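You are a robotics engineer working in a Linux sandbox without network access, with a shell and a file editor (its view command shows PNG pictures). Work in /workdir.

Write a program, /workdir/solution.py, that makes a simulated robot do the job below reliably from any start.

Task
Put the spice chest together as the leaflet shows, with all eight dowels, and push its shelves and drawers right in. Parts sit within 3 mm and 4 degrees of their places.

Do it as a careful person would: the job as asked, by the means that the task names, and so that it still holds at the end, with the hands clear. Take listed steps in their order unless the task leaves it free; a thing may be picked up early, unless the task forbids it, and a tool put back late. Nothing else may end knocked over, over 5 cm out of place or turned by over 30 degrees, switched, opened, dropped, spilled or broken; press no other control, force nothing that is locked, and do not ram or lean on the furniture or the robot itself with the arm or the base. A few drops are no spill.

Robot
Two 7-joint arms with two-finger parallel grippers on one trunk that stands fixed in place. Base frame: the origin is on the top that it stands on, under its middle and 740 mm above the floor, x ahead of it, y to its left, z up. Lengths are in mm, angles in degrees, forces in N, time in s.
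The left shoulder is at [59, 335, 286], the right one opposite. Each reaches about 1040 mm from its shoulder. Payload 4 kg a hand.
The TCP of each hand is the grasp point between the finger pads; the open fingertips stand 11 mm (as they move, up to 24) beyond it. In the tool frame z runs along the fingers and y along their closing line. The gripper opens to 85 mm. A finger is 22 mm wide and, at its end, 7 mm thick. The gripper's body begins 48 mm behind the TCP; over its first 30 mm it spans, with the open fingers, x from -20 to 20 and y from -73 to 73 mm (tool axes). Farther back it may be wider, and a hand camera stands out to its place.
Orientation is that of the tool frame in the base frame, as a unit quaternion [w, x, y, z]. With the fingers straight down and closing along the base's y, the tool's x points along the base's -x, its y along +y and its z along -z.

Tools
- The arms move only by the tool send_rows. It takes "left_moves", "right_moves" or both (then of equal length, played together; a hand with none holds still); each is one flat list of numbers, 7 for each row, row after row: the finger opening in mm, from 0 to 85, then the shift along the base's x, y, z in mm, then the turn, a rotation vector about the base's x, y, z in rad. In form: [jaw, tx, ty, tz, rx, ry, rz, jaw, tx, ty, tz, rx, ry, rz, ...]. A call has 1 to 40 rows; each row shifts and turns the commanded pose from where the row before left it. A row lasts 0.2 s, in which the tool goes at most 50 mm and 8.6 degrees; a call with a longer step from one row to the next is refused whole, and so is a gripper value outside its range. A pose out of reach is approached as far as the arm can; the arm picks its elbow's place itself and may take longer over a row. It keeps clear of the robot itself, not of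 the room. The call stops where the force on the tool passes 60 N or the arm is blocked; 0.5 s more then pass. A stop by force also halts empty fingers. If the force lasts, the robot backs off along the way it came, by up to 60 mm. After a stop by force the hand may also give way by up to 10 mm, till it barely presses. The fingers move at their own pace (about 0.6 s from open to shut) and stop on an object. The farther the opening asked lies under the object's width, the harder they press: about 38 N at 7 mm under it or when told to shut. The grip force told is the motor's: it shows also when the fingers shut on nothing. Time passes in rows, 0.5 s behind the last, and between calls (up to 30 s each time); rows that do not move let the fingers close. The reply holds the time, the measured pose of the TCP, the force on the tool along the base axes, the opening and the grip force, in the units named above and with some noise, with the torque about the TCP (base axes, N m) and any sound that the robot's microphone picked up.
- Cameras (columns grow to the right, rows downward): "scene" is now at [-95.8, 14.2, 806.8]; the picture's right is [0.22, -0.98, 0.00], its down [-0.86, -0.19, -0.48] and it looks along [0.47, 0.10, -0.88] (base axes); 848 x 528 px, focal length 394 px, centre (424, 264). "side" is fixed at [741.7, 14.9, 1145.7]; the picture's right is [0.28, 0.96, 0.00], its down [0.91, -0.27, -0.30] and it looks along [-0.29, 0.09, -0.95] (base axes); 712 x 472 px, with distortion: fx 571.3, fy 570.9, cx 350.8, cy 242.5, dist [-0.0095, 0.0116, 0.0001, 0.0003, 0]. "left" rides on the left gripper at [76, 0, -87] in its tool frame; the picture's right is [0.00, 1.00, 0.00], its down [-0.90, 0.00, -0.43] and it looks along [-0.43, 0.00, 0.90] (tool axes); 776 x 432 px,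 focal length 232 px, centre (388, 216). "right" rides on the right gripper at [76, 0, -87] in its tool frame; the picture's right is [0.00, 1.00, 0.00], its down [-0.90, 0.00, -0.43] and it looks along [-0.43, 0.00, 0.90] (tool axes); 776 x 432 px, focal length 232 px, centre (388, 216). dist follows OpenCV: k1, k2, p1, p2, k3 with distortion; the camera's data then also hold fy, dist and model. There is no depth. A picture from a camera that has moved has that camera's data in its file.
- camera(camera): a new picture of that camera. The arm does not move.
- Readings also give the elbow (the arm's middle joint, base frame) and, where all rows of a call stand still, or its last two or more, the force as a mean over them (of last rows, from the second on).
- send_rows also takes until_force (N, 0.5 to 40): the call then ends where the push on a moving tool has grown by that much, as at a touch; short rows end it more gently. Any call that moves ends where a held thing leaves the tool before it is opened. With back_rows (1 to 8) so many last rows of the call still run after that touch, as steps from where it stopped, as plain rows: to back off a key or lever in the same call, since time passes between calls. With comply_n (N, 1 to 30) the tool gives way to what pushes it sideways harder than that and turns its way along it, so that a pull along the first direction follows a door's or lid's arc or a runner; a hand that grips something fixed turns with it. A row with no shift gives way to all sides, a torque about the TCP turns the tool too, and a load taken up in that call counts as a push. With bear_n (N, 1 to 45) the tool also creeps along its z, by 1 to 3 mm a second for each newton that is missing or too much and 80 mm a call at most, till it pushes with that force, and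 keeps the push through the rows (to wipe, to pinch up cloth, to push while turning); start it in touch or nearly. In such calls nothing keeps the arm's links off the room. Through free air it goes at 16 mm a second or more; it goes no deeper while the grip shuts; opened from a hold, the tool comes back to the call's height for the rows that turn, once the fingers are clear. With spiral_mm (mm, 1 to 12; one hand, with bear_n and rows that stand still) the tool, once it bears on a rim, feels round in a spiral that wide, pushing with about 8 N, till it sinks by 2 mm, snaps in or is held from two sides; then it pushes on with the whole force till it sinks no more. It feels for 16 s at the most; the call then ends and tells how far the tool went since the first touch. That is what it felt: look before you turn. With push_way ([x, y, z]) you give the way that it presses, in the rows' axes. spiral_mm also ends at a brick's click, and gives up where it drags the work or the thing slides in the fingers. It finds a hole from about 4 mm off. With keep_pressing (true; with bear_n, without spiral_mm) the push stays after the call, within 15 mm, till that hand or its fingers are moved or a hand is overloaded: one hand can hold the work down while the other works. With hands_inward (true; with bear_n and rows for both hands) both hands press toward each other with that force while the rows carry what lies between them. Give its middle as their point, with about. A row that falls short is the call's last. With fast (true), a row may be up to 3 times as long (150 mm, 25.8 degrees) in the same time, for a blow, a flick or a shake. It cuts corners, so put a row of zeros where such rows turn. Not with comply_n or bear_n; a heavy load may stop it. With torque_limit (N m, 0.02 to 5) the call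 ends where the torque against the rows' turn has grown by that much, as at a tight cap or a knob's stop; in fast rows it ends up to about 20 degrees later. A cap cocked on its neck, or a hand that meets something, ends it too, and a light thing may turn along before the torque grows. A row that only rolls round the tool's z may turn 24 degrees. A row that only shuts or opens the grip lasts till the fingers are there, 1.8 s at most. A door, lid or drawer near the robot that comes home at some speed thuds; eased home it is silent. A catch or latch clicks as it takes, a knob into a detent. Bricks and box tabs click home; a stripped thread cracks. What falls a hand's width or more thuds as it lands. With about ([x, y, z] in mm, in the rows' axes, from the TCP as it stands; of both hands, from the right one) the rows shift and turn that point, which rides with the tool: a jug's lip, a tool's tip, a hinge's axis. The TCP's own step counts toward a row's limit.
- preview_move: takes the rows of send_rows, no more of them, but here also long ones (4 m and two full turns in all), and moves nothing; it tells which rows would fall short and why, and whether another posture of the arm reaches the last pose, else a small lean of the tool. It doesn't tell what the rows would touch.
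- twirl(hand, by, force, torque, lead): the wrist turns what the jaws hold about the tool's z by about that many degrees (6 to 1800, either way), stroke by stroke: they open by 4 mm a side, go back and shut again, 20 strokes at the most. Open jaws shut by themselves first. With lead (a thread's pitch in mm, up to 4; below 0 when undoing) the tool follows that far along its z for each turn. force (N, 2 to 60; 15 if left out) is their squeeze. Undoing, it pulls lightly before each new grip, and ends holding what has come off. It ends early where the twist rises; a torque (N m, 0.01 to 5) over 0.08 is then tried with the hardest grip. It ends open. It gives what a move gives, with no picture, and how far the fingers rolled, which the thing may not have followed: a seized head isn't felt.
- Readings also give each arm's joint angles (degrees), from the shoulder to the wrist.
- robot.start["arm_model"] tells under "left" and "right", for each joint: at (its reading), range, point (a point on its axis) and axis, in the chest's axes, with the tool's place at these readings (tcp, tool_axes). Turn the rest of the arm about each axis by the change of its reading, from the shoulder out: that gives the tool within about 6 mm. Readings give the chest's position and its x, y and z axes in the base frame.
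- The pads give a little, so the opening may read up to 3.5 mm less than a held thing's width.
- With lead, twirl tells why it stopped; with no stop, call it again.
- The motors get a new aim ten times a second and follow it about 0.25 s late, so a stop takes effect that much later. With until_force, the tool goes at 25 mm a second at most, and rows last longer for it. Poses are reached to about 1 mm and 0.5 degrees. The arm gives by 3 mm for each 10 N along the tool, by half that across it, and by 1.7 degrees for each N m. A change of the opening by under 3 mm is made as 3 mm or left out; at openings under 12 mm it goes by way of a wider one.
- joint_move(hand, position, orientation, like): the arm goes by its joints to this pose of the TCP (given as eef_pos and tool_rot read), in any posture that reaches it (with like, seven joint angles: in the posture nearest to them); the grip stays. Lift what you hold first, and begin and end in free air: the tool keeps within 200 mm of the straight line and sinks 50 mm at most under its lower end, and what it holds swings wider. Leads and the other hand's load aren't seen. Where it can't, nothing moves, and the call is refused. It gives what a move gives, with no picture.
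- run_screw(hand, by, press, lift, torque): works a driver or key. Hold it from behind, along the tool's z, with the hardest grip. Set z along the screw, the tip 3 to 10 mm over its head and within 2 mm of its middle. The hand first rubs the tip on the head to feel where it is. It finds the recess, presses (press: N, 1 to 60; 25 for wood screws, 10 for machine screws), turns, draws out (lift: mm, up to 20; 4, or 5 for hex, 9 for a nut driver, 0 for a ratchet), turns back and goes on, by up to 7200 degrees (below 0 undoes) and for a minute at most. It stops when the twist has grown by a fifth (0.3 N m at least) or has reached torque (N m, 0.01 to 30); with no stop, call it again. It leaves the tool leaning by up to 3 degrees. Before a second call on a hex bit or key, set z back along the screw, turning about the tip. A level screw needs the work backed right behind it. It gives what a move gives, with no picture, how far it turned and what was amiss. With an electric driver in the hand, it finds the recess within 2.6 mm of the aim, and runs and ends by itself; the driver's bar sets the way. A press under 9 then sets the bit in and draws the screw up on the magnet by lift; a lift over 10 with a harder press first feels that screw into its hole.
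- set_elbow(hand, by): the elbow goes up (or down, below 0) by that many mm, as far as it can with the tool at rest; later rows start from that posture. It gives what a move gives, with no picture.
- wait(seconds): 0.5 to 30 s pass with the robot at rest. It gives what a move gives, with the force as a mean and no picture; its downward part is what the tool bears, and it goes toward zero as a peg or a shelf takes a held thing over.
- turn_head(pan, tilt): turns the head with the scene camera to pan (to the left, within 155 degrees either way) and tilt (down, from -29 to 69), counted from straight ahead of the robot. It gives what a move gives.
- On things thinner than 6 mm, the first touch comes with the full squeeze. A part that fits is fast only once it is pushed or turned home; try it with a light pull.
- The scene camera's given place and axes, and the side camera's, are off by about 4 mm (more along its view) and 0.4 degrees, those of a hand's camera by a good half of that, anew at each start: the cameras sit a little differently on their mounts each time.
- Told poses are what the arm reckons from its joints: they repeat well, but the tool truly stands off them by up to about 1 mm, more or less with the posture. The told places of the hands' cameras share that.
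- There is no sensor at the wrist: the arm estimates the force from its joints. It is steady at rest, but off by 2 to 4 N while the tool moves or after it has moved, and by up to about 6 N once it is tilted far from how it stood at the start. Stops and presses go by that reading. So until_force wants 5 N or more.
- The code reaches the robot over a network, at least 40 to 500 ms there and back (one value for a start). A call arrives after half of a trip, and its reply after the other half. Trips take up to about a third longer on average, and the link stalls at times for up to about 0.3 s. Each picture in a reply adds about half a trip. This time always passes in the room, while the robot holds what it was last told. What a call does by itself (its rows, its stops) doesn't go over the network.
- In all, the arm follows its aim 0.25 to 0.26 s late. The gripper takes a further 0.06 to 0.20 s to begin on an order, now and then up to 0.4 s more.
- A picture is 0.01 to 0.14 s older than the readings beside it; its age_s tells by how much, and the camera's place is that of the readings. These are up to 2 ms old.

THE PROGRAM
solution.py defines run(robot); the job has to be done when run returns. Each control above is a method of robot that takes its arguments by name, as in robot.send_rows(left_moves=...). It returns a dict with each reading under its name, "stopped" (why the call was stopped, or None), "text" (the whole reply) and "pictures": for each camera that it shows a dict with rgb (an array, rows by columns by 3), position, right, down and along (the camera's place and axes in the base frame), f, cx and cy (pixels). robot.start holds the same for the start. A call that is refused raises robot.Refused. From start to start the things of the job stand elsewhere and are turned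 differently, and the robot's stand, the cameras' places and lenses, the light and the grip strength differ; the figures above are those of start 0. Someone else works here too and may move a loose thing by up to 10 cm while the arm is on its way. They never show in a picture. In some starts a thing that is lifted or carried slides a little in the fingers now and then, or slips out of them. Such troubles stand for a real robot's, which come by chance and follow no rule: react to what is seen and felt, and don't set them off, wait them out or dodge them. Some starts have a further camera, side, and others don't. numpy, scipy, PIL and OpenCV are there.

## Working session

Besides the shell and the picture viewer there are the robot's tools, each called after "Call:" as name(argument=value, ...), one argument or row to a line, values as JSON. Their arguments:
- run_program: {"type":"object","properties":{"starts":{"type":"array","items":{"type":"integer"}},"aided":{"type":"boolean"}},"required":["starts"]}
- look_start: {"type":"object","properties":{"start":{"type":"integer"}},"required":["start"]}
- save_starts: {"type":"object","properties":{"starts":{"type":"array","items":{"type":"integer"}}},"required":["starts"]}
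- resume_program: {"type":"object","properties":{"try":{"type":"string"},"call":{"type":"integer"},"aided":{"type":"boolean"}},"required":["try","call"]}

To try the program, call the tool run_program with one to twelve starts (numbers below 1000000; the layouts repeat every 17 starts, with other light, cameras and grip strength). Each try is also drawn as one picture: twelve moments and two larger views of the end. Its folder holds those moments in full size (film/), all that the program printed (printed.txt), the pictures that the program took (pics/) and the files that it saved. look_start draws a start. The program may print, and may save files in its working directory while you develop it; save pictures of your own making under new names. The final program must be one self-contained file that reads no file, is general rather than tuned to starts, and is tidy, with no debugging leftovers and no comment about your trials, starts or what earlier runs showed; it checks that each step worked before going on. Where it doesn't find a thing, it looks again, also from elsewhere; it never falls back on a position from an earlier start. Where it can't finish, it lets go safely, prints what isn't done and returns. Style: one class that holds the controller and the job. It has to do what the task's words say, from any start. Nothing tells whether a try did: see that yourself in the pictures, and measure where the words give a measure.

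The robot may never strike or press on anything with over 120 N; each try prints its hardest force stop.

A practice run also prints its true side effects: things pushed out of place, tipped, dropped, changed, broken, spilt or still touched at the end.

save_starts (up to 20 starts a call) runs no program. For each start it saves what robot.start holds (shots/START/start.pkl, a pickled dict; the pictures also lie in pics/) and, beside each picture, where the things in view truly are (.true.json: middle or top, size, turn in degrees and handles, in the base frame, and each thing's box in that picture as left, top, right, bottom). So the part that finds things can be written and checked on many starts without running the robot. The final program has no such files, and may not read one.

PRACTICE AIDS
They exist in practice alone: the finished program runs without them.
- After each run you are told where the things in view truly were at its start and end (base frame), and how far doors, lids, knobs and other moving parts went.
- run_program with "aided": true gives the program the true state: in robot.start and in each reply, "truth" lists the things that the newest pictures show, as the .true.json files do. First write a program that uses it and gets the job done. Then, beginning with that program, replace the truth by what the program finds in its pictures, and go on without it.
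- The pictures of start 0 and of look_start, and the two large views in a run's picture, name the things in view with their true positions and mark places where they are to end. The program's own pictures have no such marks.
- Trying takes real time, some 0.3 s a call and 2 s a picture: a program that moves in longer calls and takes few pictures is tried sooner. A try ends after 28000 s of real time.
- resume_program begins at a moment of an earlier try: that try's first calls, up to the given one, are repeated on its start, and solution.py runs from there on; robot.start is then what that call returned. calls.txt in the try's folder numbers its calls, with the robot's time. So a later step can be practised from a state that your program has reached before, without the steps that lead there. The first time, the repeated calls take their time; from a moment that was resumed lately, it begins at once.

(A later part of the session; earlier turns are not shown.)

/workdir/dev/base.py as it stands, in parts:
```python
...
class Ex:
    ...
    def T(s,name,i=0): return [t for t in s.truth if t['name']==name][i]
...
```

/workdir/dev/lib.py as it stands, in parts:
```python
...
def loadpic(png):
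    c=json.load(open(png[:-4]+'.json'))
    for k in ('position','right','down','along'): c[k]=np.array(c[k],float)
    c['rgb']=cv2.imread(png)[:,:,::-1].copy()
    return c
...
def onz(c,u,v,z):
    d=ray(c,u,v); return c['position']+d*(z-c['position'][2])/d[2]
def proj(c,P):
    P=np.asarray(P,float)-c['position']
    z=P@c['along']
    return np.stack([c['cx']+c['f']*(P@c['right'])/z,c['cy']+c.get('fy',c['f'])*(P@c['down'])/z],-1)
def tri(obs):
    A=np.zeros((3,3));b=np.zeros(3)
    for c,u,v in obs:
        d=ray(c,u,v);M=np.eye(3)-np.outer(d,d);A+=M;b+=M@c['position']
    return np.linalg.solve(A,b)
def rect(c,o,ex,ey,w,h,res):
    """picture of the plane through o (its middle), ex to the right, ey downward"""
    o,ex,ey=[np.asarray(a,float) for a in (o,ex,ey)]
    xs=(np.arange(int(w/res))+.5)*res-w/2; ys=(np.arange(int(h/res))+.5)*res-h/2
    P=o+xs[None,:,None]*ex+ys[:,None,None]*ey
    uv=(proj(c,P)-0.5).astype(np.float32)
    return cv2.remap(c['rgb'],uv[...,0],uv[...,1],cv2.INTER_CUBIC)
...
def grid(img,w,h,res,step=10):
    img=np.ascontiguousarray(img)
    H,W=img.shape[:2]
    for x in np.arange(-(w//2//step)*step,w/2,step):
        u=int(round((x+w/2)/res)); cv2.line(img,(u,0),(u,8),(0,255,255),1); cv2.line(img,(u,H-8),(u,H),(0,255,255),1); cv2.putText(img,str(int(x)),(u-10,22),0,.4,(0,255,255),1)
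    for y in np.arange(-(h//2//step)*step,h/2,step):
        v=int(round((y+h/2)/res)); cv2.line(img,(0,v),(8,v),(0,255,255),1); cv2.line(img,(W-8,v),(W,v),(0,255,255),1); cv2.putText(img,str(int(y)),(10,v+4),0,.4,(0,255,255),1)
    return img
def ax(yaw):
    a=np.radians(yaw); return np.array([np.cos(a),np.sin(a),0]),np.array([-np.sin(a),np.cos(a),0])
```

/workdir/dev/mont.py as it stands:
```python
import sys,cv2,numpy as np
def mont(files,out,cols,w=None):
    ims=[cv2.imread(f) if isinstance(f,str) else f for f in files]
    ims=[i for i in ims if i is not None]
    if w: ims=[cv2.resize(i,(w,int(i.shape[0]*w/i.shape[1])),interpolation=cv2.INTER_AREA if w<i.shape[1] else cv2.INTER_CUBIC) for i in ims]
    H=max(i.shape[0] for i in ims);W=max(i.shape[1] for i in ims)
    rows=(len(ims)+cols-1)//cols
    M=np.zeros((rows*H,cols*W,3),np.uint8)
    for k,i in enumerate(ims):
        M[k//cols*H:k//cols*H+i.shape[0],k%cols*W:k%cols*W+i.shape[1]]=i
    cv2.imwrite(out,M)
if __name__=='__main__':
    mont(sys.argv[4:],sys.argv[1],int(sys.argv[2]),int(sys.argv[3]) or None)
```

```bash
cd /workdir/dev; python3 - <<'E'
from lib import *; from kin import *
from scipy.optimize import nnls
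np.set_printoptions(precision=3,suppress=True,linewidth=200)
st=pickle.load(open('../shots/1/start.pkl','rb'))
A=Arm(st['arm_model']['left'],np.array(st['chest position']))
L=[l for l in json.load(open('../runs/008_start1/log.json')) if l['h']=='left']
M=[];b=[];rows=[]
for l in L:
    if l['tag']=='free': f0=l
    if l['tag']=='press':
        p,R,pts,J=A.fk(l['j']); q=l['q']; Rm=Rot.from_quat([*q[1:],q[0]]).as_matrix()
        W=np.r_[np.array(l['F']),1000*np.array(l['T'])]
        tau=J.T@W
        e=np.r_[np.array(l['p'])-l['cmd'],Rot.from_matrix(Rm@np.array(l['R']).T).as_rotvec()]
        wt=np.array([1,1,1,150,150,150])
        M.append(J*tau*wt[:,None]);b.append(e*wt);rows.append((J,W,e))
c,res=nnls(np.vstack(M),np.concatenate(b)); print('K Nm/rad',1/np.maximum(c,1e-12)/1000,res/np.sqrt(len(b)*6))
for J,W,e in rows[::3]:
    pr=J@(c*(J.T@W)); print(W[:3],e[:3],pr[:3],np.degrees(e[3:]),np.degrees(pr[3:]))
# null-space behaviour: weighted minimum-norm emulation
def emul(q,p1,R1,w,n=20):
    q=np.array(q,float); p0,R0,_,_=A.fk(q); rv=Rot.from_matrix(R1@R0.T).as_rotvec()
    for i in range(1,n+4):
        t=min(1,i/n); p,R,_,J=A.fk(q)
        e=np.r_[p0+(p1-p0)*t-p,Rot.from_matrix(Rot.from_rotvec(rv*t).as_matrix()@R0@R.T).as_rotvec()]
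        q+=np.degrees(w*(np.linalg.pinv(J*w)@e))
    return q
prev=st['left_joint angles']
for l in L:
    if l['tag']=='move':
        print(np.array(l['j']),(emul(prev,np.array(l['cmd']),np.array(l['R']),np.ones(7))-l['j']).round(1))
    if l['tag']!='start':prev=l['j']
E
```

```text
K Nm/rad [1.000e+09 5.143e+02 4.528e+03 1.000e+09 9.417e+01 1.524e+02 1.000e+09] 2.1857291082294763
[-3.3 -0.4  9. ] [1.2 0.  4. ] [ 0.497 -0.908  5.024] [ 0.073 -0.246  0.303] [-0.199 -0.166  0.054]
[-10.4   3.8  29.8] [ 1.3 -0.3 15.9] [-0.11  -0.201 15.453] [ 0.299 -0.285  0.303] [-0.15  -0.193 -0.036]
[-10.    1.3  29.4] [ 1.4 -2.3 15.9] [ 0.163 -1.793 15.6  ] [ 0.166 -0.378  0.19 ] [-0.434 -0.251  0.147]
[-0.6 -1.  -0.4] [0.8 0.7 0.3] [-0.219 -0.028 -0.273] [0.02  0.113 0.19 ] [0.003 0.041 0.007]
[-6.   3.2 23.7] [ 0.8 -0.1 15.7] [ 0.333 -0.292 16.843] [-0.323 -0.118 -0.146] [-0.29  -0.42  -0.086]
[-2.2  1.8 27.6] [ 4.4 -0.9 19.7] [ 4.354 -2.279 21.368] [-0.557 -0.814  0.002] [-0.725 -1.26  -0.058]
[-1.5  0.6 18.7] [ 2.6 -1.  11.7] [ 2.84  -1.881 14.514] [-0.42  -0.52   0.002] [-0.551 -0.834 -0.014]
[-0.3  0.9 27. ] [0.1 0.4 7.8] [ 1.433 -1.485  2.793] [-0.344 -0.115 -0.115] [-0.346 -0.339  0.004]
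[-5.   2.1 50.9] [-1.8  0.3 15.7] [ 0.979 -1.441  4.988] [ 0.115 -0.    -0.115] [-0.391 -0.316  0.074]
[-1.   7.2 51.1] [ 0.1  2.1 15.7] [ 0.677 -0.909  4.877] [ 0.344 -0.115 -0.115] [-0.302 -0.243 -0.065]
[  3.6  21.1 -30.9  95.5  11.6  66.9 112.6] [-0.1 -0.2  0.1  0.2 -0.1 -0.3  0.2]
[  9.9  23.2 -23.3 100.7  10.9  58.2  82.7] [ 0.   0.1  0.2 -0.2 -0.4  0.2  0.4]
[ 12.4  31.4 -20.6 107.9  15.8  43.5  78.4] [-0.1 -0.   0.2 -0.1 -0.5  0.   0.4]
[ 28.8  29.3   3.2 108.5  -2.4  42.1   5.6] [ 0.8  0.1  0.9 -0.1 -0.6  0.2  0.6]
[ 30.5  24.9   5.2 105.3  -2.8  49.9   6. ] [-1.3  0.1 -1.8 -0.1  0.9 -0.  -0.8]
[ 30.6  21.1   5.3 101.4  -2.2  57.6   5.5] [ 0.1  0.1  0.1 -0.1 -0.1  0.   0.1]
[ 37.3  21.3  14.7 101.6  -6.5  57.8 -35.2] [ 0.6  0.1  0.6 -0.1 -0.   0.1  0. ]
[ 44.7  21.9  24.5 102.  -10.3  58.3 -76.4] [ 0.3  0.2  0.5 -0.2 -0.4  0.2  0.5]
[ 41.8  30.2  21.3 108.8 -15.1  43.7 -72.2] [ 0.1  0.1  0.1  0.1 -0.4 -0.1  0.4]
[ 43.5  25.5  23.1 106.  -12.5  50.8 -74.5] [-0.3  0.3 -0.2 -0.2 -0.1  0.1  0.2]
[ 44.4  21.8  24.1 102.  -10.1  58.2 -76.5] [-0.   0.2  0.1 -0.2 -0.3  0.2  0.2]
[  50.6   22.8   32.8  102.1  -14.1   59.  -102.9] [-1.3 -0.  -1.7 -0.1  0.6 -0.  -0.2]
[  55.6   23.9   39.9  102.4  -17.3   59.7 -129.2] [-0.2  0.3  0.2 -0.2 -0.4  0.4  0.4]
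[ 44.9  28.4  26.6  92.  -13.8  62.9 -87.8] [ 0.3  0.   0.4  0.2 -0.3 -0.1 -0. ]
[ 36.2  33.5  14.2  81.   -8.5  66.5 -47.5] [ 0.3  0.   0.4  0.1 -0.2 -0.   0.1]
[29.4 40.   2.4 68.2 -1.7 71.9 -7.1] [ 0.3 -0.1  0.4  0.3 -0.2 -0.3  0.2]
[30.1 43.9  3.6 74.3 -2.9 62.  -6.3] [-0.7 -0.  -1.3  0.3  1.1 -0.4 -0.6]
[29.9 49.2  3.2 78.  -3.1 52.9 -6.2] [ 0.1 -0.   0.1  0.3 -0.1 -0.3  0.3]
[29.8 39.   3.3 66.4 -2.2 74.7 -6.9] [ 0.3 -0.   0.4 -0.  -0.2 -0.   0.3]
[29.8 39.   3.3 66.3 -2.2 74.9 -6.9] [ 0.1  0.  -0.   0.1  0.1 -0.2  0.1]
[29.8 39.   3.3 66.3 -2.2 74.9 -6.9] [ 0.1  0.  -0.   0.1  0.1 -0.2  0.1]
[29.4 52.1  2.4 79.  -2.5 49.1 -6.5] [ 0.3 -0.1  0.3  0.2 -0.3 -0.3  0.3]
[29.4 38.9  2.4 66.3 -1.6 74.8 -7.4] [ 0.2  0.1  0.3  0.1 -0.2 -0.1  0.4]
[ 31.   45.4   9.1  54.4  -6.7  80.8 -33.4] [ 0.2 -0.3  0.2  0.4  0.  -0.3 -0.1]
[ 31.   52.8  15.   39.7 -12.   88.6 -61.8] [ 0.2 -0.1  0.2  0.3 -0.  -0.2  0.3]
[ 32.5  59.7  15.8  54.5 -14.9  67.7 -58.6] [-0.8 -0.1 -1.9 -0.1  1.7 -0.1 -0.9]
[ 31.3  53.   16.4  39.4 -13.1  88.9 -61.1] [ 0.   0.2  0.3 -0.4 -0.5  0.4  0.1]
[ 39.8  22.5  11.9  95.4  -5.1  62.7 -46.3] [ 0.2  0.2  0.5 -0.3 -0.3  0.2  0.2]
[ 47.7  -3.2   2.7 127.6   0.4  55.  -45.1] [ 1.   0.4  1.1 -0.6 -0.2  0.8  0.1]
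[ 44.9  30.    0.5 144.8  -2.6   5.  -41.9] [ 0.2 -0.   0.1 -0.3 -0.4  0.5  0.3]
[ 48.1  -8.4   2.7 115.5   0.7  72.7 -45.6] [ 0.8  0.1  0.9 -0.  -0.2  0.1  0.1]
```

```bash
cd /workdir/dev; cat > cal0.py <<'E'
from lib import *
from scipy.optimize import least_squares
np.set_printoptions(precision=2,suppress=True,linewidth=200)
def rz(a): return Rot.from_euler('z',a,degrees=True).as_matrix()
def sample(img,uv):
    uv=(uv+OFF).astype(np.float32); return cv2.remap(img,uv[...,0],uv[...,1],cv2.INTER_CUBIC,borderMode=cv2.BORDER_REPLICATE)
OFF=-0.5
def model(g):
    P=[];N=[];K=[]
    for a,b,n in (((-86,-65),(86,-65),(0,-1)),((-86,65),(86,65),(0,1)),((-86,-65),(-86,65),(-1,0)),((86,-65),(86,65),(1,0))):
        for t in np.linspace(.05,.95,24):
            P.append([a[0]+(b[0]-a[0])*t,a[1]+(b[1]-a[1])*t,26]);N.append([*n,0]);K.append(0)
    for x in(-g[0],g[0]):
        for y in (g[1],g[2]):
            for t in np.linspace(0,2*np.pi,16,endpoint=False):
                P.append([x+g[3]*np.cos(t),y+g[3]*np.sin(t),g[4]]);N.append([-np.cos(t),-np.sin(t),0]);K.append(1)
    return np.array(P,float),np.array(N,float),np.array(K)
def cam(c,k):
    A=np.stack([c['right'],c['down'],c['along']],1); A=Rot.from_matrix(A).as_matrix()
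    B=A@Rot.from_rotvec(np.radians(k[3:6])).as_matrix()
    return dict(c,position=c['position']+A@k[:3],right=B[:,0],down=B[:,1],along=B[:,2])
pics=[loadpic(f) for f in sorted(glob.glob('../runs/008_start1/pics/0*_left.png'))[1:]]
for c in pics:
    f=c['rgb'].astype(np.float32); c['key']=f[...,0]-.3*f[...,2]
    c['dark']=cv2.dilate(cv2.morphologyEx((f.max(2)<75).astype(np.uint8),cv2.MORPH_OPEN,np.ones((9,9))),np.ones((13,13)))
g0=np.array([70,27,-35,4.2,25.])
def run(pics,geo=False,k0=None):
    x=np.r_[413,121,66,np.zeros(6) if k0 is None else k0,g0,0.]
    for it,S in enumerate((8,4,2,2)):
        obs=[]
        P,N,K=model(x[9:14]); R=rz(x[2]); W=P@R.T+[x[0],x[1],0]; Nw=N@R.T; T=np.cross(Nw,[0,0,1])
        for c in pics:
            cc=cam(c,x[3:9]); uv=proj(cc,W); t=proj(cc,W+T*.1)-uv; t/=np.linalg.norm(t,axis=1)[:,None]; n=t[:,::-1]*[1,-1]
            n*=np.sign(((proj(cc,W+Nw*.1)-uv)*n).sum(1))[:,None]
            s=np.arange(-S-1,S+1.01,.25)
            pr=sample(c['key'],uv[:,None]+n[:,None]*s[None,:,None])
            gr=pr[:,:-6]-pr[:,6:]; ss=s[3:-3]; j=np.clip(gr.argmax(1),1,len(ss)-2); i=np.arange(len(j))
            a,b,d=gr[i,j-1],gr[i,j],gr[i,j+1]; off=ss[j]+.25*np.clip(.5*(a-d)/np.minimum(a-2*b+d,-1e-6),-1,1)
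            ok=(b>15)&(uv>4).all(1)&(uv<[772,428]).all(1)&((it>0)|(K==0)); ui=np.clip(uv.astype(int),0,[775,431]); ok&=c['dark'][ui[:,1],ui[:,0]]==0
            obs.append((ok,uv+n*off[:,None],n))
        def res(x,split=False):
            P,N,K=model(x[9:14]); W=P@rz(x[2]).T+[x[0],x[1],0]
            r=[(((proj(cam(c,x[3:9]),W)-m)*n).sum(1)+x[14]*(K==0))[ok]/.2 for c,(ok,m,n) in zip(pics,obs)]
            if split: return r
            return np.concatenate(r+[(x[3:9]-(0 if k0 is None else k0))/(np.array([1.5,1.5,1.5,.15,.15,.15]) if k0 is None else 1e-4),(x[9:14]-g0)/(3 if geo else np.array([1e-3,1e-3,1e-3,1,1e-3])),[x[14]/.3]])
        x=least_squares(res,x,loss='soft_l1').x
    return x,[np.median(np.abs(r))*.2 for r in res(x,True)]
for OFF in (-.5,0):
    x,r=run(pics,True); print(OFF,x,np.array(r))
    for c in pics: print('   ',run([c],False,x[3:9])[0][[0,1,2,12,14]])
E
python3 cal0.py
```

```text
-0.5 [413.27 120.5   65.57  -1.18   0.07   2.78  -0.14  -0.05   0.09  70.09  27.01 -35.16   3.67  25.35   0.34] [0.17 0.18 0.22 0.18 0.2  0.16 0.19 0.1 ]
    [413.31 120.66  65.61   3.73   0.29]
    [413.42 120.46  65.59   3.76   0.35]
    [413.04 120.33  65.5    3.81   0.31]
    [413.35 120.33  65.61   3.6    0.33]
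    [413.16 120.66  65.57   3.55   0.38]
    [413.32 120.55  65.58   3.66   0.31]
    [413.22 120.52  65.53   3.47   0.39]
    [413.3  120.47  65.56   3.6    0.39]
0 [413.25 120.54  65.49  -1.08   0.07   2.76  -0.25   0.03   0.16  70.09  27.02 -35.16   3.67  25.3    0.32] [0.17 0.17 0.26 0.18 0.2  0.17 0.2  0.11]
    [413.31 120.69  65.55   3.7    0.25]
    [413.4  120.54  65.52   3.77   0.32]
    [413.02 120.32  65.43   3.79   0.34]
    [413.37 120.32  65.54   3.6    0.32]
    [413.13 120.74  65.48   3.55   0.36]
    [413.31 120.59  65.5    3.67   0.31]
    [413.17 120.6   65.42   3.48   0.35]
    [413.25 120.54  65.49   3.62   0.33]
```

```bash
cd /workdir/dev; cat >> lib.py <<'E'
def calib(c,k):
    A=Rot.from_matrix(np.stack([c['right'],c['down'],c['along']],1)).as_matrix()
    B=A@Rot.from_rotvec(np.radians(k[3:6])).as_matrix()
    return dict(c,position=c['position']+A@np.array(k[:3]),right=B[:,0],down=B[:,1],along=B[:,2])
E
python3 - <<'E'
from lib import *
from mont import mont
k=[-1.18,.07,2.78,-.14,-.05,.09]
P=lambda n:loadpic(glob.glob(f'../runs/003_start1/pics/{n:03d}_*.png')[0])
a=calib(P(19),k);b=calib(P(24),k);t=calib(P(29),k)
s=776/970
# yellow drawer corners, read off the two close views
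for n,(u,v),(x,y) in (('front top outer L',(1351-970,749-540),(545,1303-1080)),('front top outer R',(1392-970,950-540),(318,1355-1080)),('rear top L',(1562-970,725-540),(566,1411-1080)),('knob',(1356-970,844-540),(413,1274-1080))):
    print(n,tri([(a,u*s,v*s),(b,x*s,y*s)]).round(1))
p1=onz(a,(1351-970)*s,209*s,43);p2=onz(a,(1392-970)*s,410*s,43);print(p1,p2,np.linalg.norm(p1-p2))
yaw=np.degrees(np.arctan2(*(p2-p1)[1::-1]));x,y=ax(yaw);F=(p1+p2)/2;print(yaw)
ims=[grid(rect(a,F+y*55,x,-y,150,150,.2),150,150,.2)]
Z=np.array([0,0,1.])
F[2]=0
ims.append(np.vstack([grid(rect(b,F+Z*20,x,-Z,150,70,.2),150,70,.2),grid(rect(t,F+Z*20+x*61+y*50,y,-Z,150,70,.2),150,70,.2)]))
x,y=ax(61)
ims.append(np.vstack([grid(rect(b,np.array([684,416,30])+y*16,x,-Z,150,70,.2),150,70,.2),grid(rect(a,np.array([684,416,20])-x*86,y,-Z,150,70,.2),150,70,.2)]))
ims.append(grid(rect(t,[684,416,20],x,-y,190,150,.25),190,150,.25))
x,y=ax(40)
ims.append(grid(rect(P(35),np.array([320,-27,82])-x*8,y,-Z,160,160,.215),160,160,.215))
x,y=ax(44)
ims.append(grid(rect(P(58),np.array([214,-268,62])-y*4,x,-Z,150,150,.2),150,150,.2))
mont([i[:,:,::-1] for i in ims],'/tmp/a.png',3,640)
E
```

```text
front top outer L [589.7 177.6  42.1]
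front top outer R [637.4 288.3  43. ]
rear top L [491.7 220.2  40.9]
knob [628.9 224.7  19.8]
[589.15532379 177.2416792   43.        ] [637.61217362 288.46128498  43.        ] 121.31721644438285
66.45790653492591
```

View /tmp/a.png

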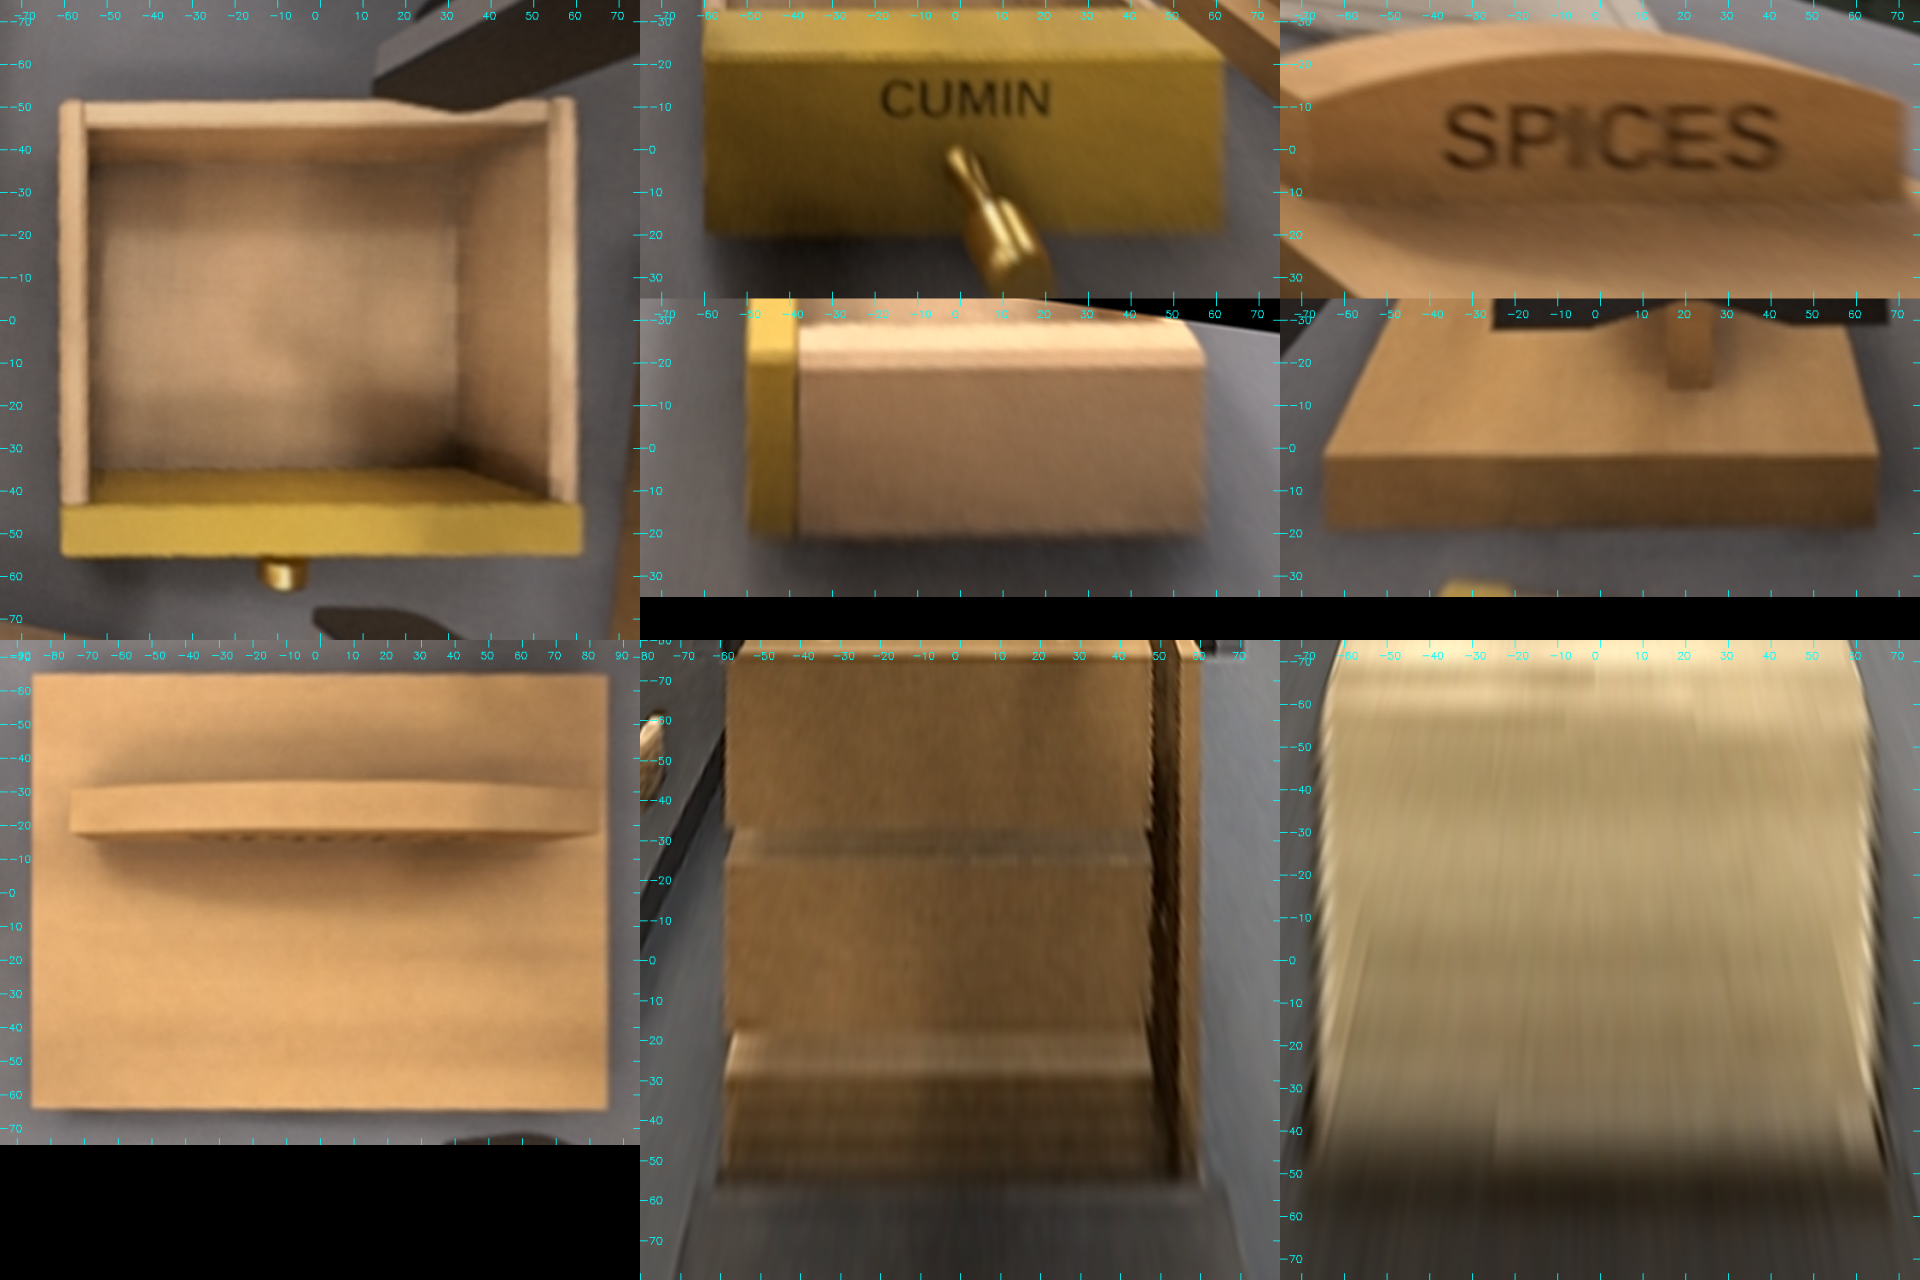

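```bash
cd /workdir/dev; python3 - <<'E'
from lib import *
np.set_printoptions(precision=1,suppress=True)
P=lambda n:loadpic(glob.glob(f'../runs/003_start1/pics/{n:03d}_*.png')[0])
k=[-1.18,.07,2.78,-.14,-.05,.09]
s=776/910; H=506.5
def loc(p,c,yaw): x,y=ax(yaw); d=p-np.array([*c,0]); return np.array([d@x,d@y,d[2]])
a=calib(P(4),k); t=776/970
# sides' rack: upright edge at a corner
for (u,v),(x,y) in (((305,12),(344,68)),((128,197),(160,221))):
    b=onz(a,x*t,y*t,0); print('rack corner foot',loc(b,(292.5,-50.5),40),[ (z,loc(onz(a,u*t,v*t,z),(292.5,-50.5),40)) for z in (22,26,30)])
c=P(35)
for u,v in ((381,138),(526,138)): print([loc(onz(c,u*s,v*s,z),(292.5,-50.5),40) for z in (22,26)])
c=P(58)
for u,v in ((1289-910,1147-2*H),(1439-910,1147-2*H)): print('shelf rack',[loc(onz(c,u*s,v*s,z),(174,-226),44) for z in (22,26)])
c=P(35)
for u,v in ((289,29),(486,39),(311,65),(485,51)): print('shelf rack',[loc(onz(c,u*s,v*s,z),(174,-226),44) for z in (0,26)])
# pole bracket tip
print('bracket',tri([(P(63),691*s,(1840-3*H)*s),(P(54),770*s,(1290-2*H)*s)]),tri([(P(63),737*s,(1878-3*H)*s),(P(54),775*s,(1314-2*H)*s)]))
print('foot',onz(P(63),648*s,(1770-3*H)*s,0))
c=loadpic('../shots/1/pics/000_scene.png')
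TL=np.array([385,294,0.]);x,y=ax(45)
for u,v in ((675,427),(495,577),(254,317)): p=onz(c,80+u/3,150+v/3,0)-TL; print('leaflet base',p@x,p@y)
from mont import mont
ims=[]
for i in (0,2,3,7,9,11,13,15):
    c=loadpic(f'../shots/{i}/pics/000_scene.png'); u,v=proj(c,[20,0,100]).astype(int)
    im=cv2.copyMakeBorder(c['rgb'][:,:,::-1],200,200,200,200,0)[v+80:v+320,u+80:u+320].copy(); ims.append(im)
mont(ims,'/tmp/a.png',4,400)
# leaflet finished picture in every layout
E
```

```text
rack corner foot [63.  63.6  0. ] [(22, array([47. , 68.6, 22. ])), (26, array([49.9, 68.9, 26. ])), (30, array([52.7, 69.2, 30. ]))]
rack corner foot [ 45.4 -91.2   0. ] [(22, array([ 40.4, -73.3,  22. ])), (26, array([ 43.4, -69.5,  26. ])), (30, array([ 46.4, -65.8,  30. ]))]
[array([-65.6, -66.8,  22. ]), array([-65.4, -65.8,  26. ])]
[array([-65.5,  68.6,  22. ]), array([-65.3,  67.6,  26. ])]
shelf rack [array([ 69.7, -80.2,  22. ]), array([ 68.7, -80.3,  26. ])]
shelf rack [array([-73.7, -80.2,  22. ]), array([-72.7, -80.3,  26. ])]
shelf rack [array([ 40.3, -91.2,   0. ]), array([ 50.5, -78.8,  26. ])]
shelf rack [array([60.3, 84.7,  0. ]), array([68.7, 81.6, 26. ])]
shelf rack [array([ 68.7, -78.4,   0. ]), array([ 76.5, -67.2,  26. ])]
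shelf rack [array([69.3, 83.5,  0. ]), array([77. , 80.5, 26. ])]
bracket [67.8  4.2 75.3] [68.9 31.8 98.2]
foot [ 32.2 -39.7   0. ]
leaflet base -11.18793265626109 -0.3200332513469782
leaflet base -8.937700947575763 189.75919925949728
leaflet base 408.24691986509123 190.36552252485967
```

View /tmp/a.png

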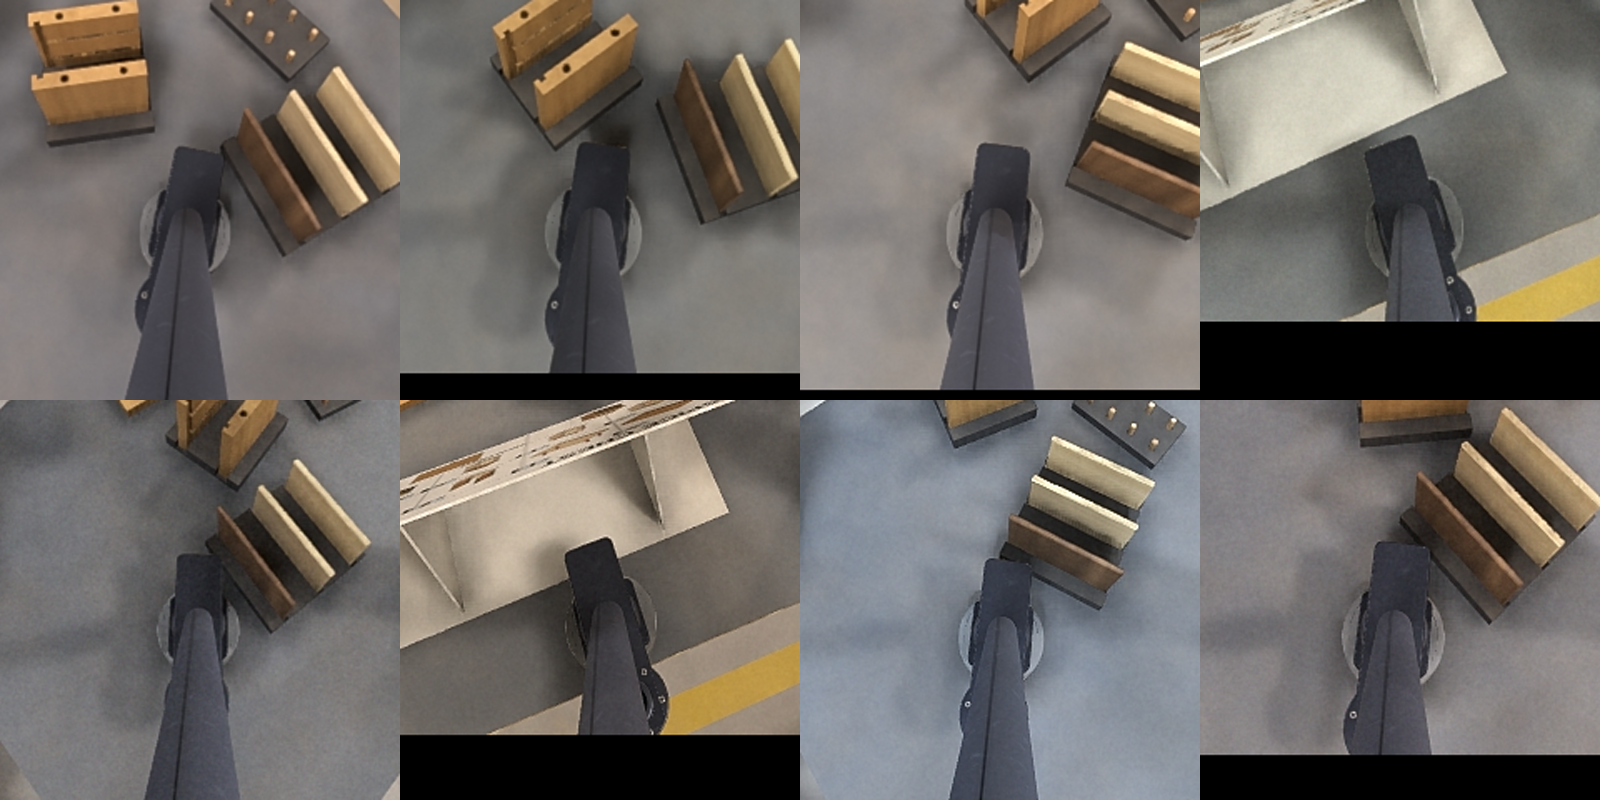

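```bash
cd /workdir; ls; ls dev runs shots; cat dev/lib.py dev/kin.py dev/base.py
```

```text
dev
pics
runs
shots
solution.py
start0
dev:
base.py
cal0.py
kin.py
lib.py
mont.py
out.sh

runs:
002_start1
003_start1
004_start1
005_start1
006_start1
007_start1
008_start1

shots:
0
1
10
11
12
13
14
15
16
2
3
4
5
6
7
8
9
import numpy as np, json, pickle, cv2, glob, os
from scipy.spatial.transform import Rotation as Rot
def loadpic(png):
    c=json.load(open(png[:-4]+'.json'))
    for k in ('position','right','down','along'): c[k]=np.array(c[k],float)
    c['rgb']=cv2.imread(png)[:,:,::-1].copy()
    return c
def ray(c,u,v):
    d=c['along']+c['right']*(u-c['cx'])/c['f']+c['down']*(v-c['cy'])/c.get('fy',c['f'])
    return d/np.linalg.norm(d)
def onz(c,u,v,z):
    d=ray(c,u,v); return c['position']+d*(z-c['position'][2])/d[2]
def proj(c,P):
    P=np.asarray(P,float)-c['position']
    z=P@c['along']
    return np.stack([c['cx']+c['f']*(P@c['right'])/z,c['cy']+c.get('fy',c['f'])*(P@c['down'])/z],-1)
def tri(obs):
    A=np.zeros((3,3));b=np.zeros(3)
    for c,u,v in obs:
        d=ray(c,u,v);M=np.eye(3)-np.outer(d,d);A+=M;b+=M@c['position']
    return np.linalg.solve(A,b)
def rect(c,o,ex,ey,w,h,res):
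    """picture of the plane through o (its middle), ex to the right, ey downward"""
    o,ex,ey=[np.asarray(a,float) for a in (o,ex,ey)]
    xs=(np.arange(int(w/res))+.5)*res-w/2; ys=(np.arange(int(h/res))+.5)*res-h/2
    P=o+xs[None,:,None]*ex+ys[:,None,None]*ey
    uv=(proj(c,P)-0.5).astype(np.float32)
    return cv2.remap(c['rgb'],uv[...,0],uv[...,1],cv2.INTER_CUBIC)
def save(f,rgb): cv2.imwrite(f,np.ascontiguousarray(rgb[:,:,::-1]))
def grid(img,w,h,res,step=10):
    img=np.ascontiguousarray(img)
    H,W=img.shape[:2]
    for x in np.arange(-(w//2//step)*step,w/2,step):
        u=int(round((x+w/2)/res)); cv2.line(img,(u,0),(u,8),(0,255,255),1); cv2.line(img,(u,H-8),(u,H),(0,255,255),1); cv2.putText(img,str(int(x)),(u-10,22),0,.4,(0,255,255),1)
    for y in np.arange(-(h//2//step)*step,h/2,step):
        v=int(round((y+h/2)/res)); cv2.line(img,(0,v),(8,v),(0,255,255),1); cv2.line(img,(W-8,v),(W,v),(0,255,255),1); cv2.putText(img,str(int(y)),(10,v+4),0,.4,(0,255,255),1)
    return img
def ax(yaw):
    a=np.radians(yaw); return np.array([np.cos(a),np.sin(a),0]),np.array([-np.sin(a),np.cos(a),0])
def calib(c,k):
    A=Rot.from_matrix(np.stack([c['right'],c['down'],c['along']],1)).as_matrix()
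    B=A@Rot.from_rotvec(np.radians(k[3:6])).as_matrix()
    return dict(c,position=c['position']+A@np.array(k[:3]),right=B[:,0],down=B[:,1],along=B[:,2])
import numpy as np
from scipy.spatial.transform import Rotation as Rot
class Arm:
    def __init__(s,m,chest):
        s.at=np.array(m['at']); s.pt=np.array(m['point'])+chest; s.ax=np.array(m['axis']); s.ax/=np.linalg.norm(s.ax,axis=1)[:,None]
        s.tcp=np.array(m['tcp'])+chest; s.R=Rot.from_matrix(np.array(m['tool_axes']).T).as_matrix(); s.rng=np.array(m['range'])
    def fk(s,q):
        R=np.eye(3);t=np.zeros(3);pts=[];axs=[]
        for i in range(7):
            pts.append(R@s.pt[i]+t);axs.append(R@s.ax[i])
            r=Rot.from_rotvec(s.ax[i]*np.radians(q[i]-s.at[i])).as_matrix()
            t=t+R@(s.pt[i]-r@s.pt[i]);R=R@r
        p=R@s.tcp+t;pts=np.array(pts);axs=np.array(axs)
        return p,R@s.R,pts,np.vstack([np.cross(axs,p-pts).T,axs.T])
import numpy as np, json
from scipy.spatial.transform import Rotation as Rot
CAM_AT=np.array([76.,0,-87]); CAM_AXES=np.array([[0,1,0],[-.9026,0,-.4305],[-.4305,0,.9026]]).T
Z=np.array([0,0,1.])
def unit(v): v=np.asarray(v,float); return v/np.linalg.norm(v)
def rz(yaw): return Rot.from_euler('z',yaw,degrees=True).as_matrix()
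def down(yaw): return rz(yaw)@np.diag([-1.,1,-1])
def axes(yaw): R=rz(yaw); return R[:,0],R[:,1]
class Ex:
    def __init__(s,robot):
        s.r=robot; s.last=robot.start; s.truth=robot.start.get('truth')
        s.jaw={h:min(85,robot.start[h+'_opening']) if robot.start[h+'_finger_force']<10 else 0 for h in('left','right')}; s.n=0
        s.cmd={h:s.pose(h) for h in s.jaw}
    def pose(s,h):
        q=s.last[h+'_tool_rot']; return np.array(s.last[h+'_eef_pos'],float),Rot.from_quat([*q[1:],q[0]]).as_matrix()
    def got(s,r):
        s.last=r; s.truth=r.get('truth',s.truth); return r
    def rep(s,h,tag=''):
        r=s.last; p,R=s.pose(h)
        extra=[l[:110] for l in r['text'].split('\n') if not l.startswith(('left_','right_','chest ','head ','clock','left joints','right joints','stopped'))]
        print(tag,h[0],r['clock'],r[h+'_eef_pos'],np.round(np.degrees(Rot.from_matrix(R@s.cmd[h][1].T).as_rotvec()),1),'F',r[h+'_wrist_force'],'T',r[h+'_ft_torque'],'op',r[h+'_opening'],(r['stopped'] or '')[:90],extra or '')
    def rel(s,h,d=(0,0,0),n=1,jaw=None,w=(0,0,0),still=0,tag='rel',**k):
        if jaw is not None: s.jaw[h]=jaw
        rows=[float(x) for x in [s.jaw[h],*(np.array(d)/n),*(np.array(w)/n)]]*n+[float(s.jaw[h]),0,0,0,0,0,0]*still
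        for i in range(0,len(rows),280):
            s.got(s.r.send_rows(**{h+'_moves':rows[i:i+280]},**k))
            if s.last['stopped']: break
        p,R=s.cmd[h]; s.cmd[h]=p+d,Rot.from_rotvec(w).as_matrix()@R
        if s.last['stopped'] or 'bear_n' in k: s.cmd[h]=s.pose(h)[0],s.cmd[h][1]
        if tag: s.rep(h,tag)
        return s.last
    def sync(s,h): s.cmd[h]=s.pose(h)
    def to(s,h,p,R=None,jaw=None,step=45,ang=8,tag='',fine=False,**k):
        p0,R0=s.cmd[h]
        if R is None: R=R0
        d=np.asarray(p,float)-p0; w=Rot.from_matrix(R@R0.T).as_rotvec()
        n=int(max(1,np.ceil(np.linalg.norm(d)/step),np.ceil(np.degrees(np.linalg.norm(w))/ang)))
        s.rel(h,d,n,jaw,w,tag=tag,**k)
        q,Q=s.pose(h); err=np.linalg.norm(q-p)
        if (err>3 or s.last['stopped']) and not k: s.rep(h,'SHORT %.1f'%err); print(s.last[h+'_joint angles']); s.sync(h)
        if fine:
            for i in range(4):
                q,Q=s.pose(h); d=p-q; w=Rot.from_matrix(R@Q.T).as_rotvec()
                if np.linalg.norm(d)<.4 and np.linalg.norm(w)<.004: break
                s.rel(h,d*.8,1,w=w*.8,tag='')
            s.cmd[h]=np.array(p,float),R
            print('fine',i,np.round(s.pose(h)[0]-p,1),s.last[h+'_joint angles'])
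    def look(s,h,target,dirn,dist,up):
        a=unit(dirn); d=-np.asarray(up,float); d=unit(d-a*(d@a)); r=np.cross(d,a)
        R=Rot.from_matrix(np.stack([r,d,a],1)@CAM_AXES.T).as_matrix()
        return np.asarray(target,float)-a*dist-R@CAM_AT,R
    def snap(s,c,tag=''):
        r=s.r.camera(camera=c); s.n+=1; s.truth=r.get('truth',s.truth); print('snap',s.n,c,tag); return r
    def T(s,name,i=0): return [t for t in s.truth if t['name']==name][i]
    def show(s,*names):
        print('   ',[(t['name'][-6:],[int(v) for v in t['centre']],int(t['yaw']),t['tilt'],t['foot_top_z']) for t in s.truth if t['name'] in names])
    def frame(s,name='chest plinth',i=0):
        t=s.T(name,i); X,Y=axes(t['yaw']); return np.array([*t['centre'][:2],0.]),X,Y,t['yaw']
    def seat(s,h,H,top,R,n=40):
        s.to(h,H+Z*(top+24+12),R); s.rel(h,jaw=0,tag=''); s.to(h,H+Z*(top+24+4),fine=True)
        s.rel(h,n=12,bear_n=n,tag='press'); s.rel(h,Z*45,2,tag=''); s.sync(h)
```

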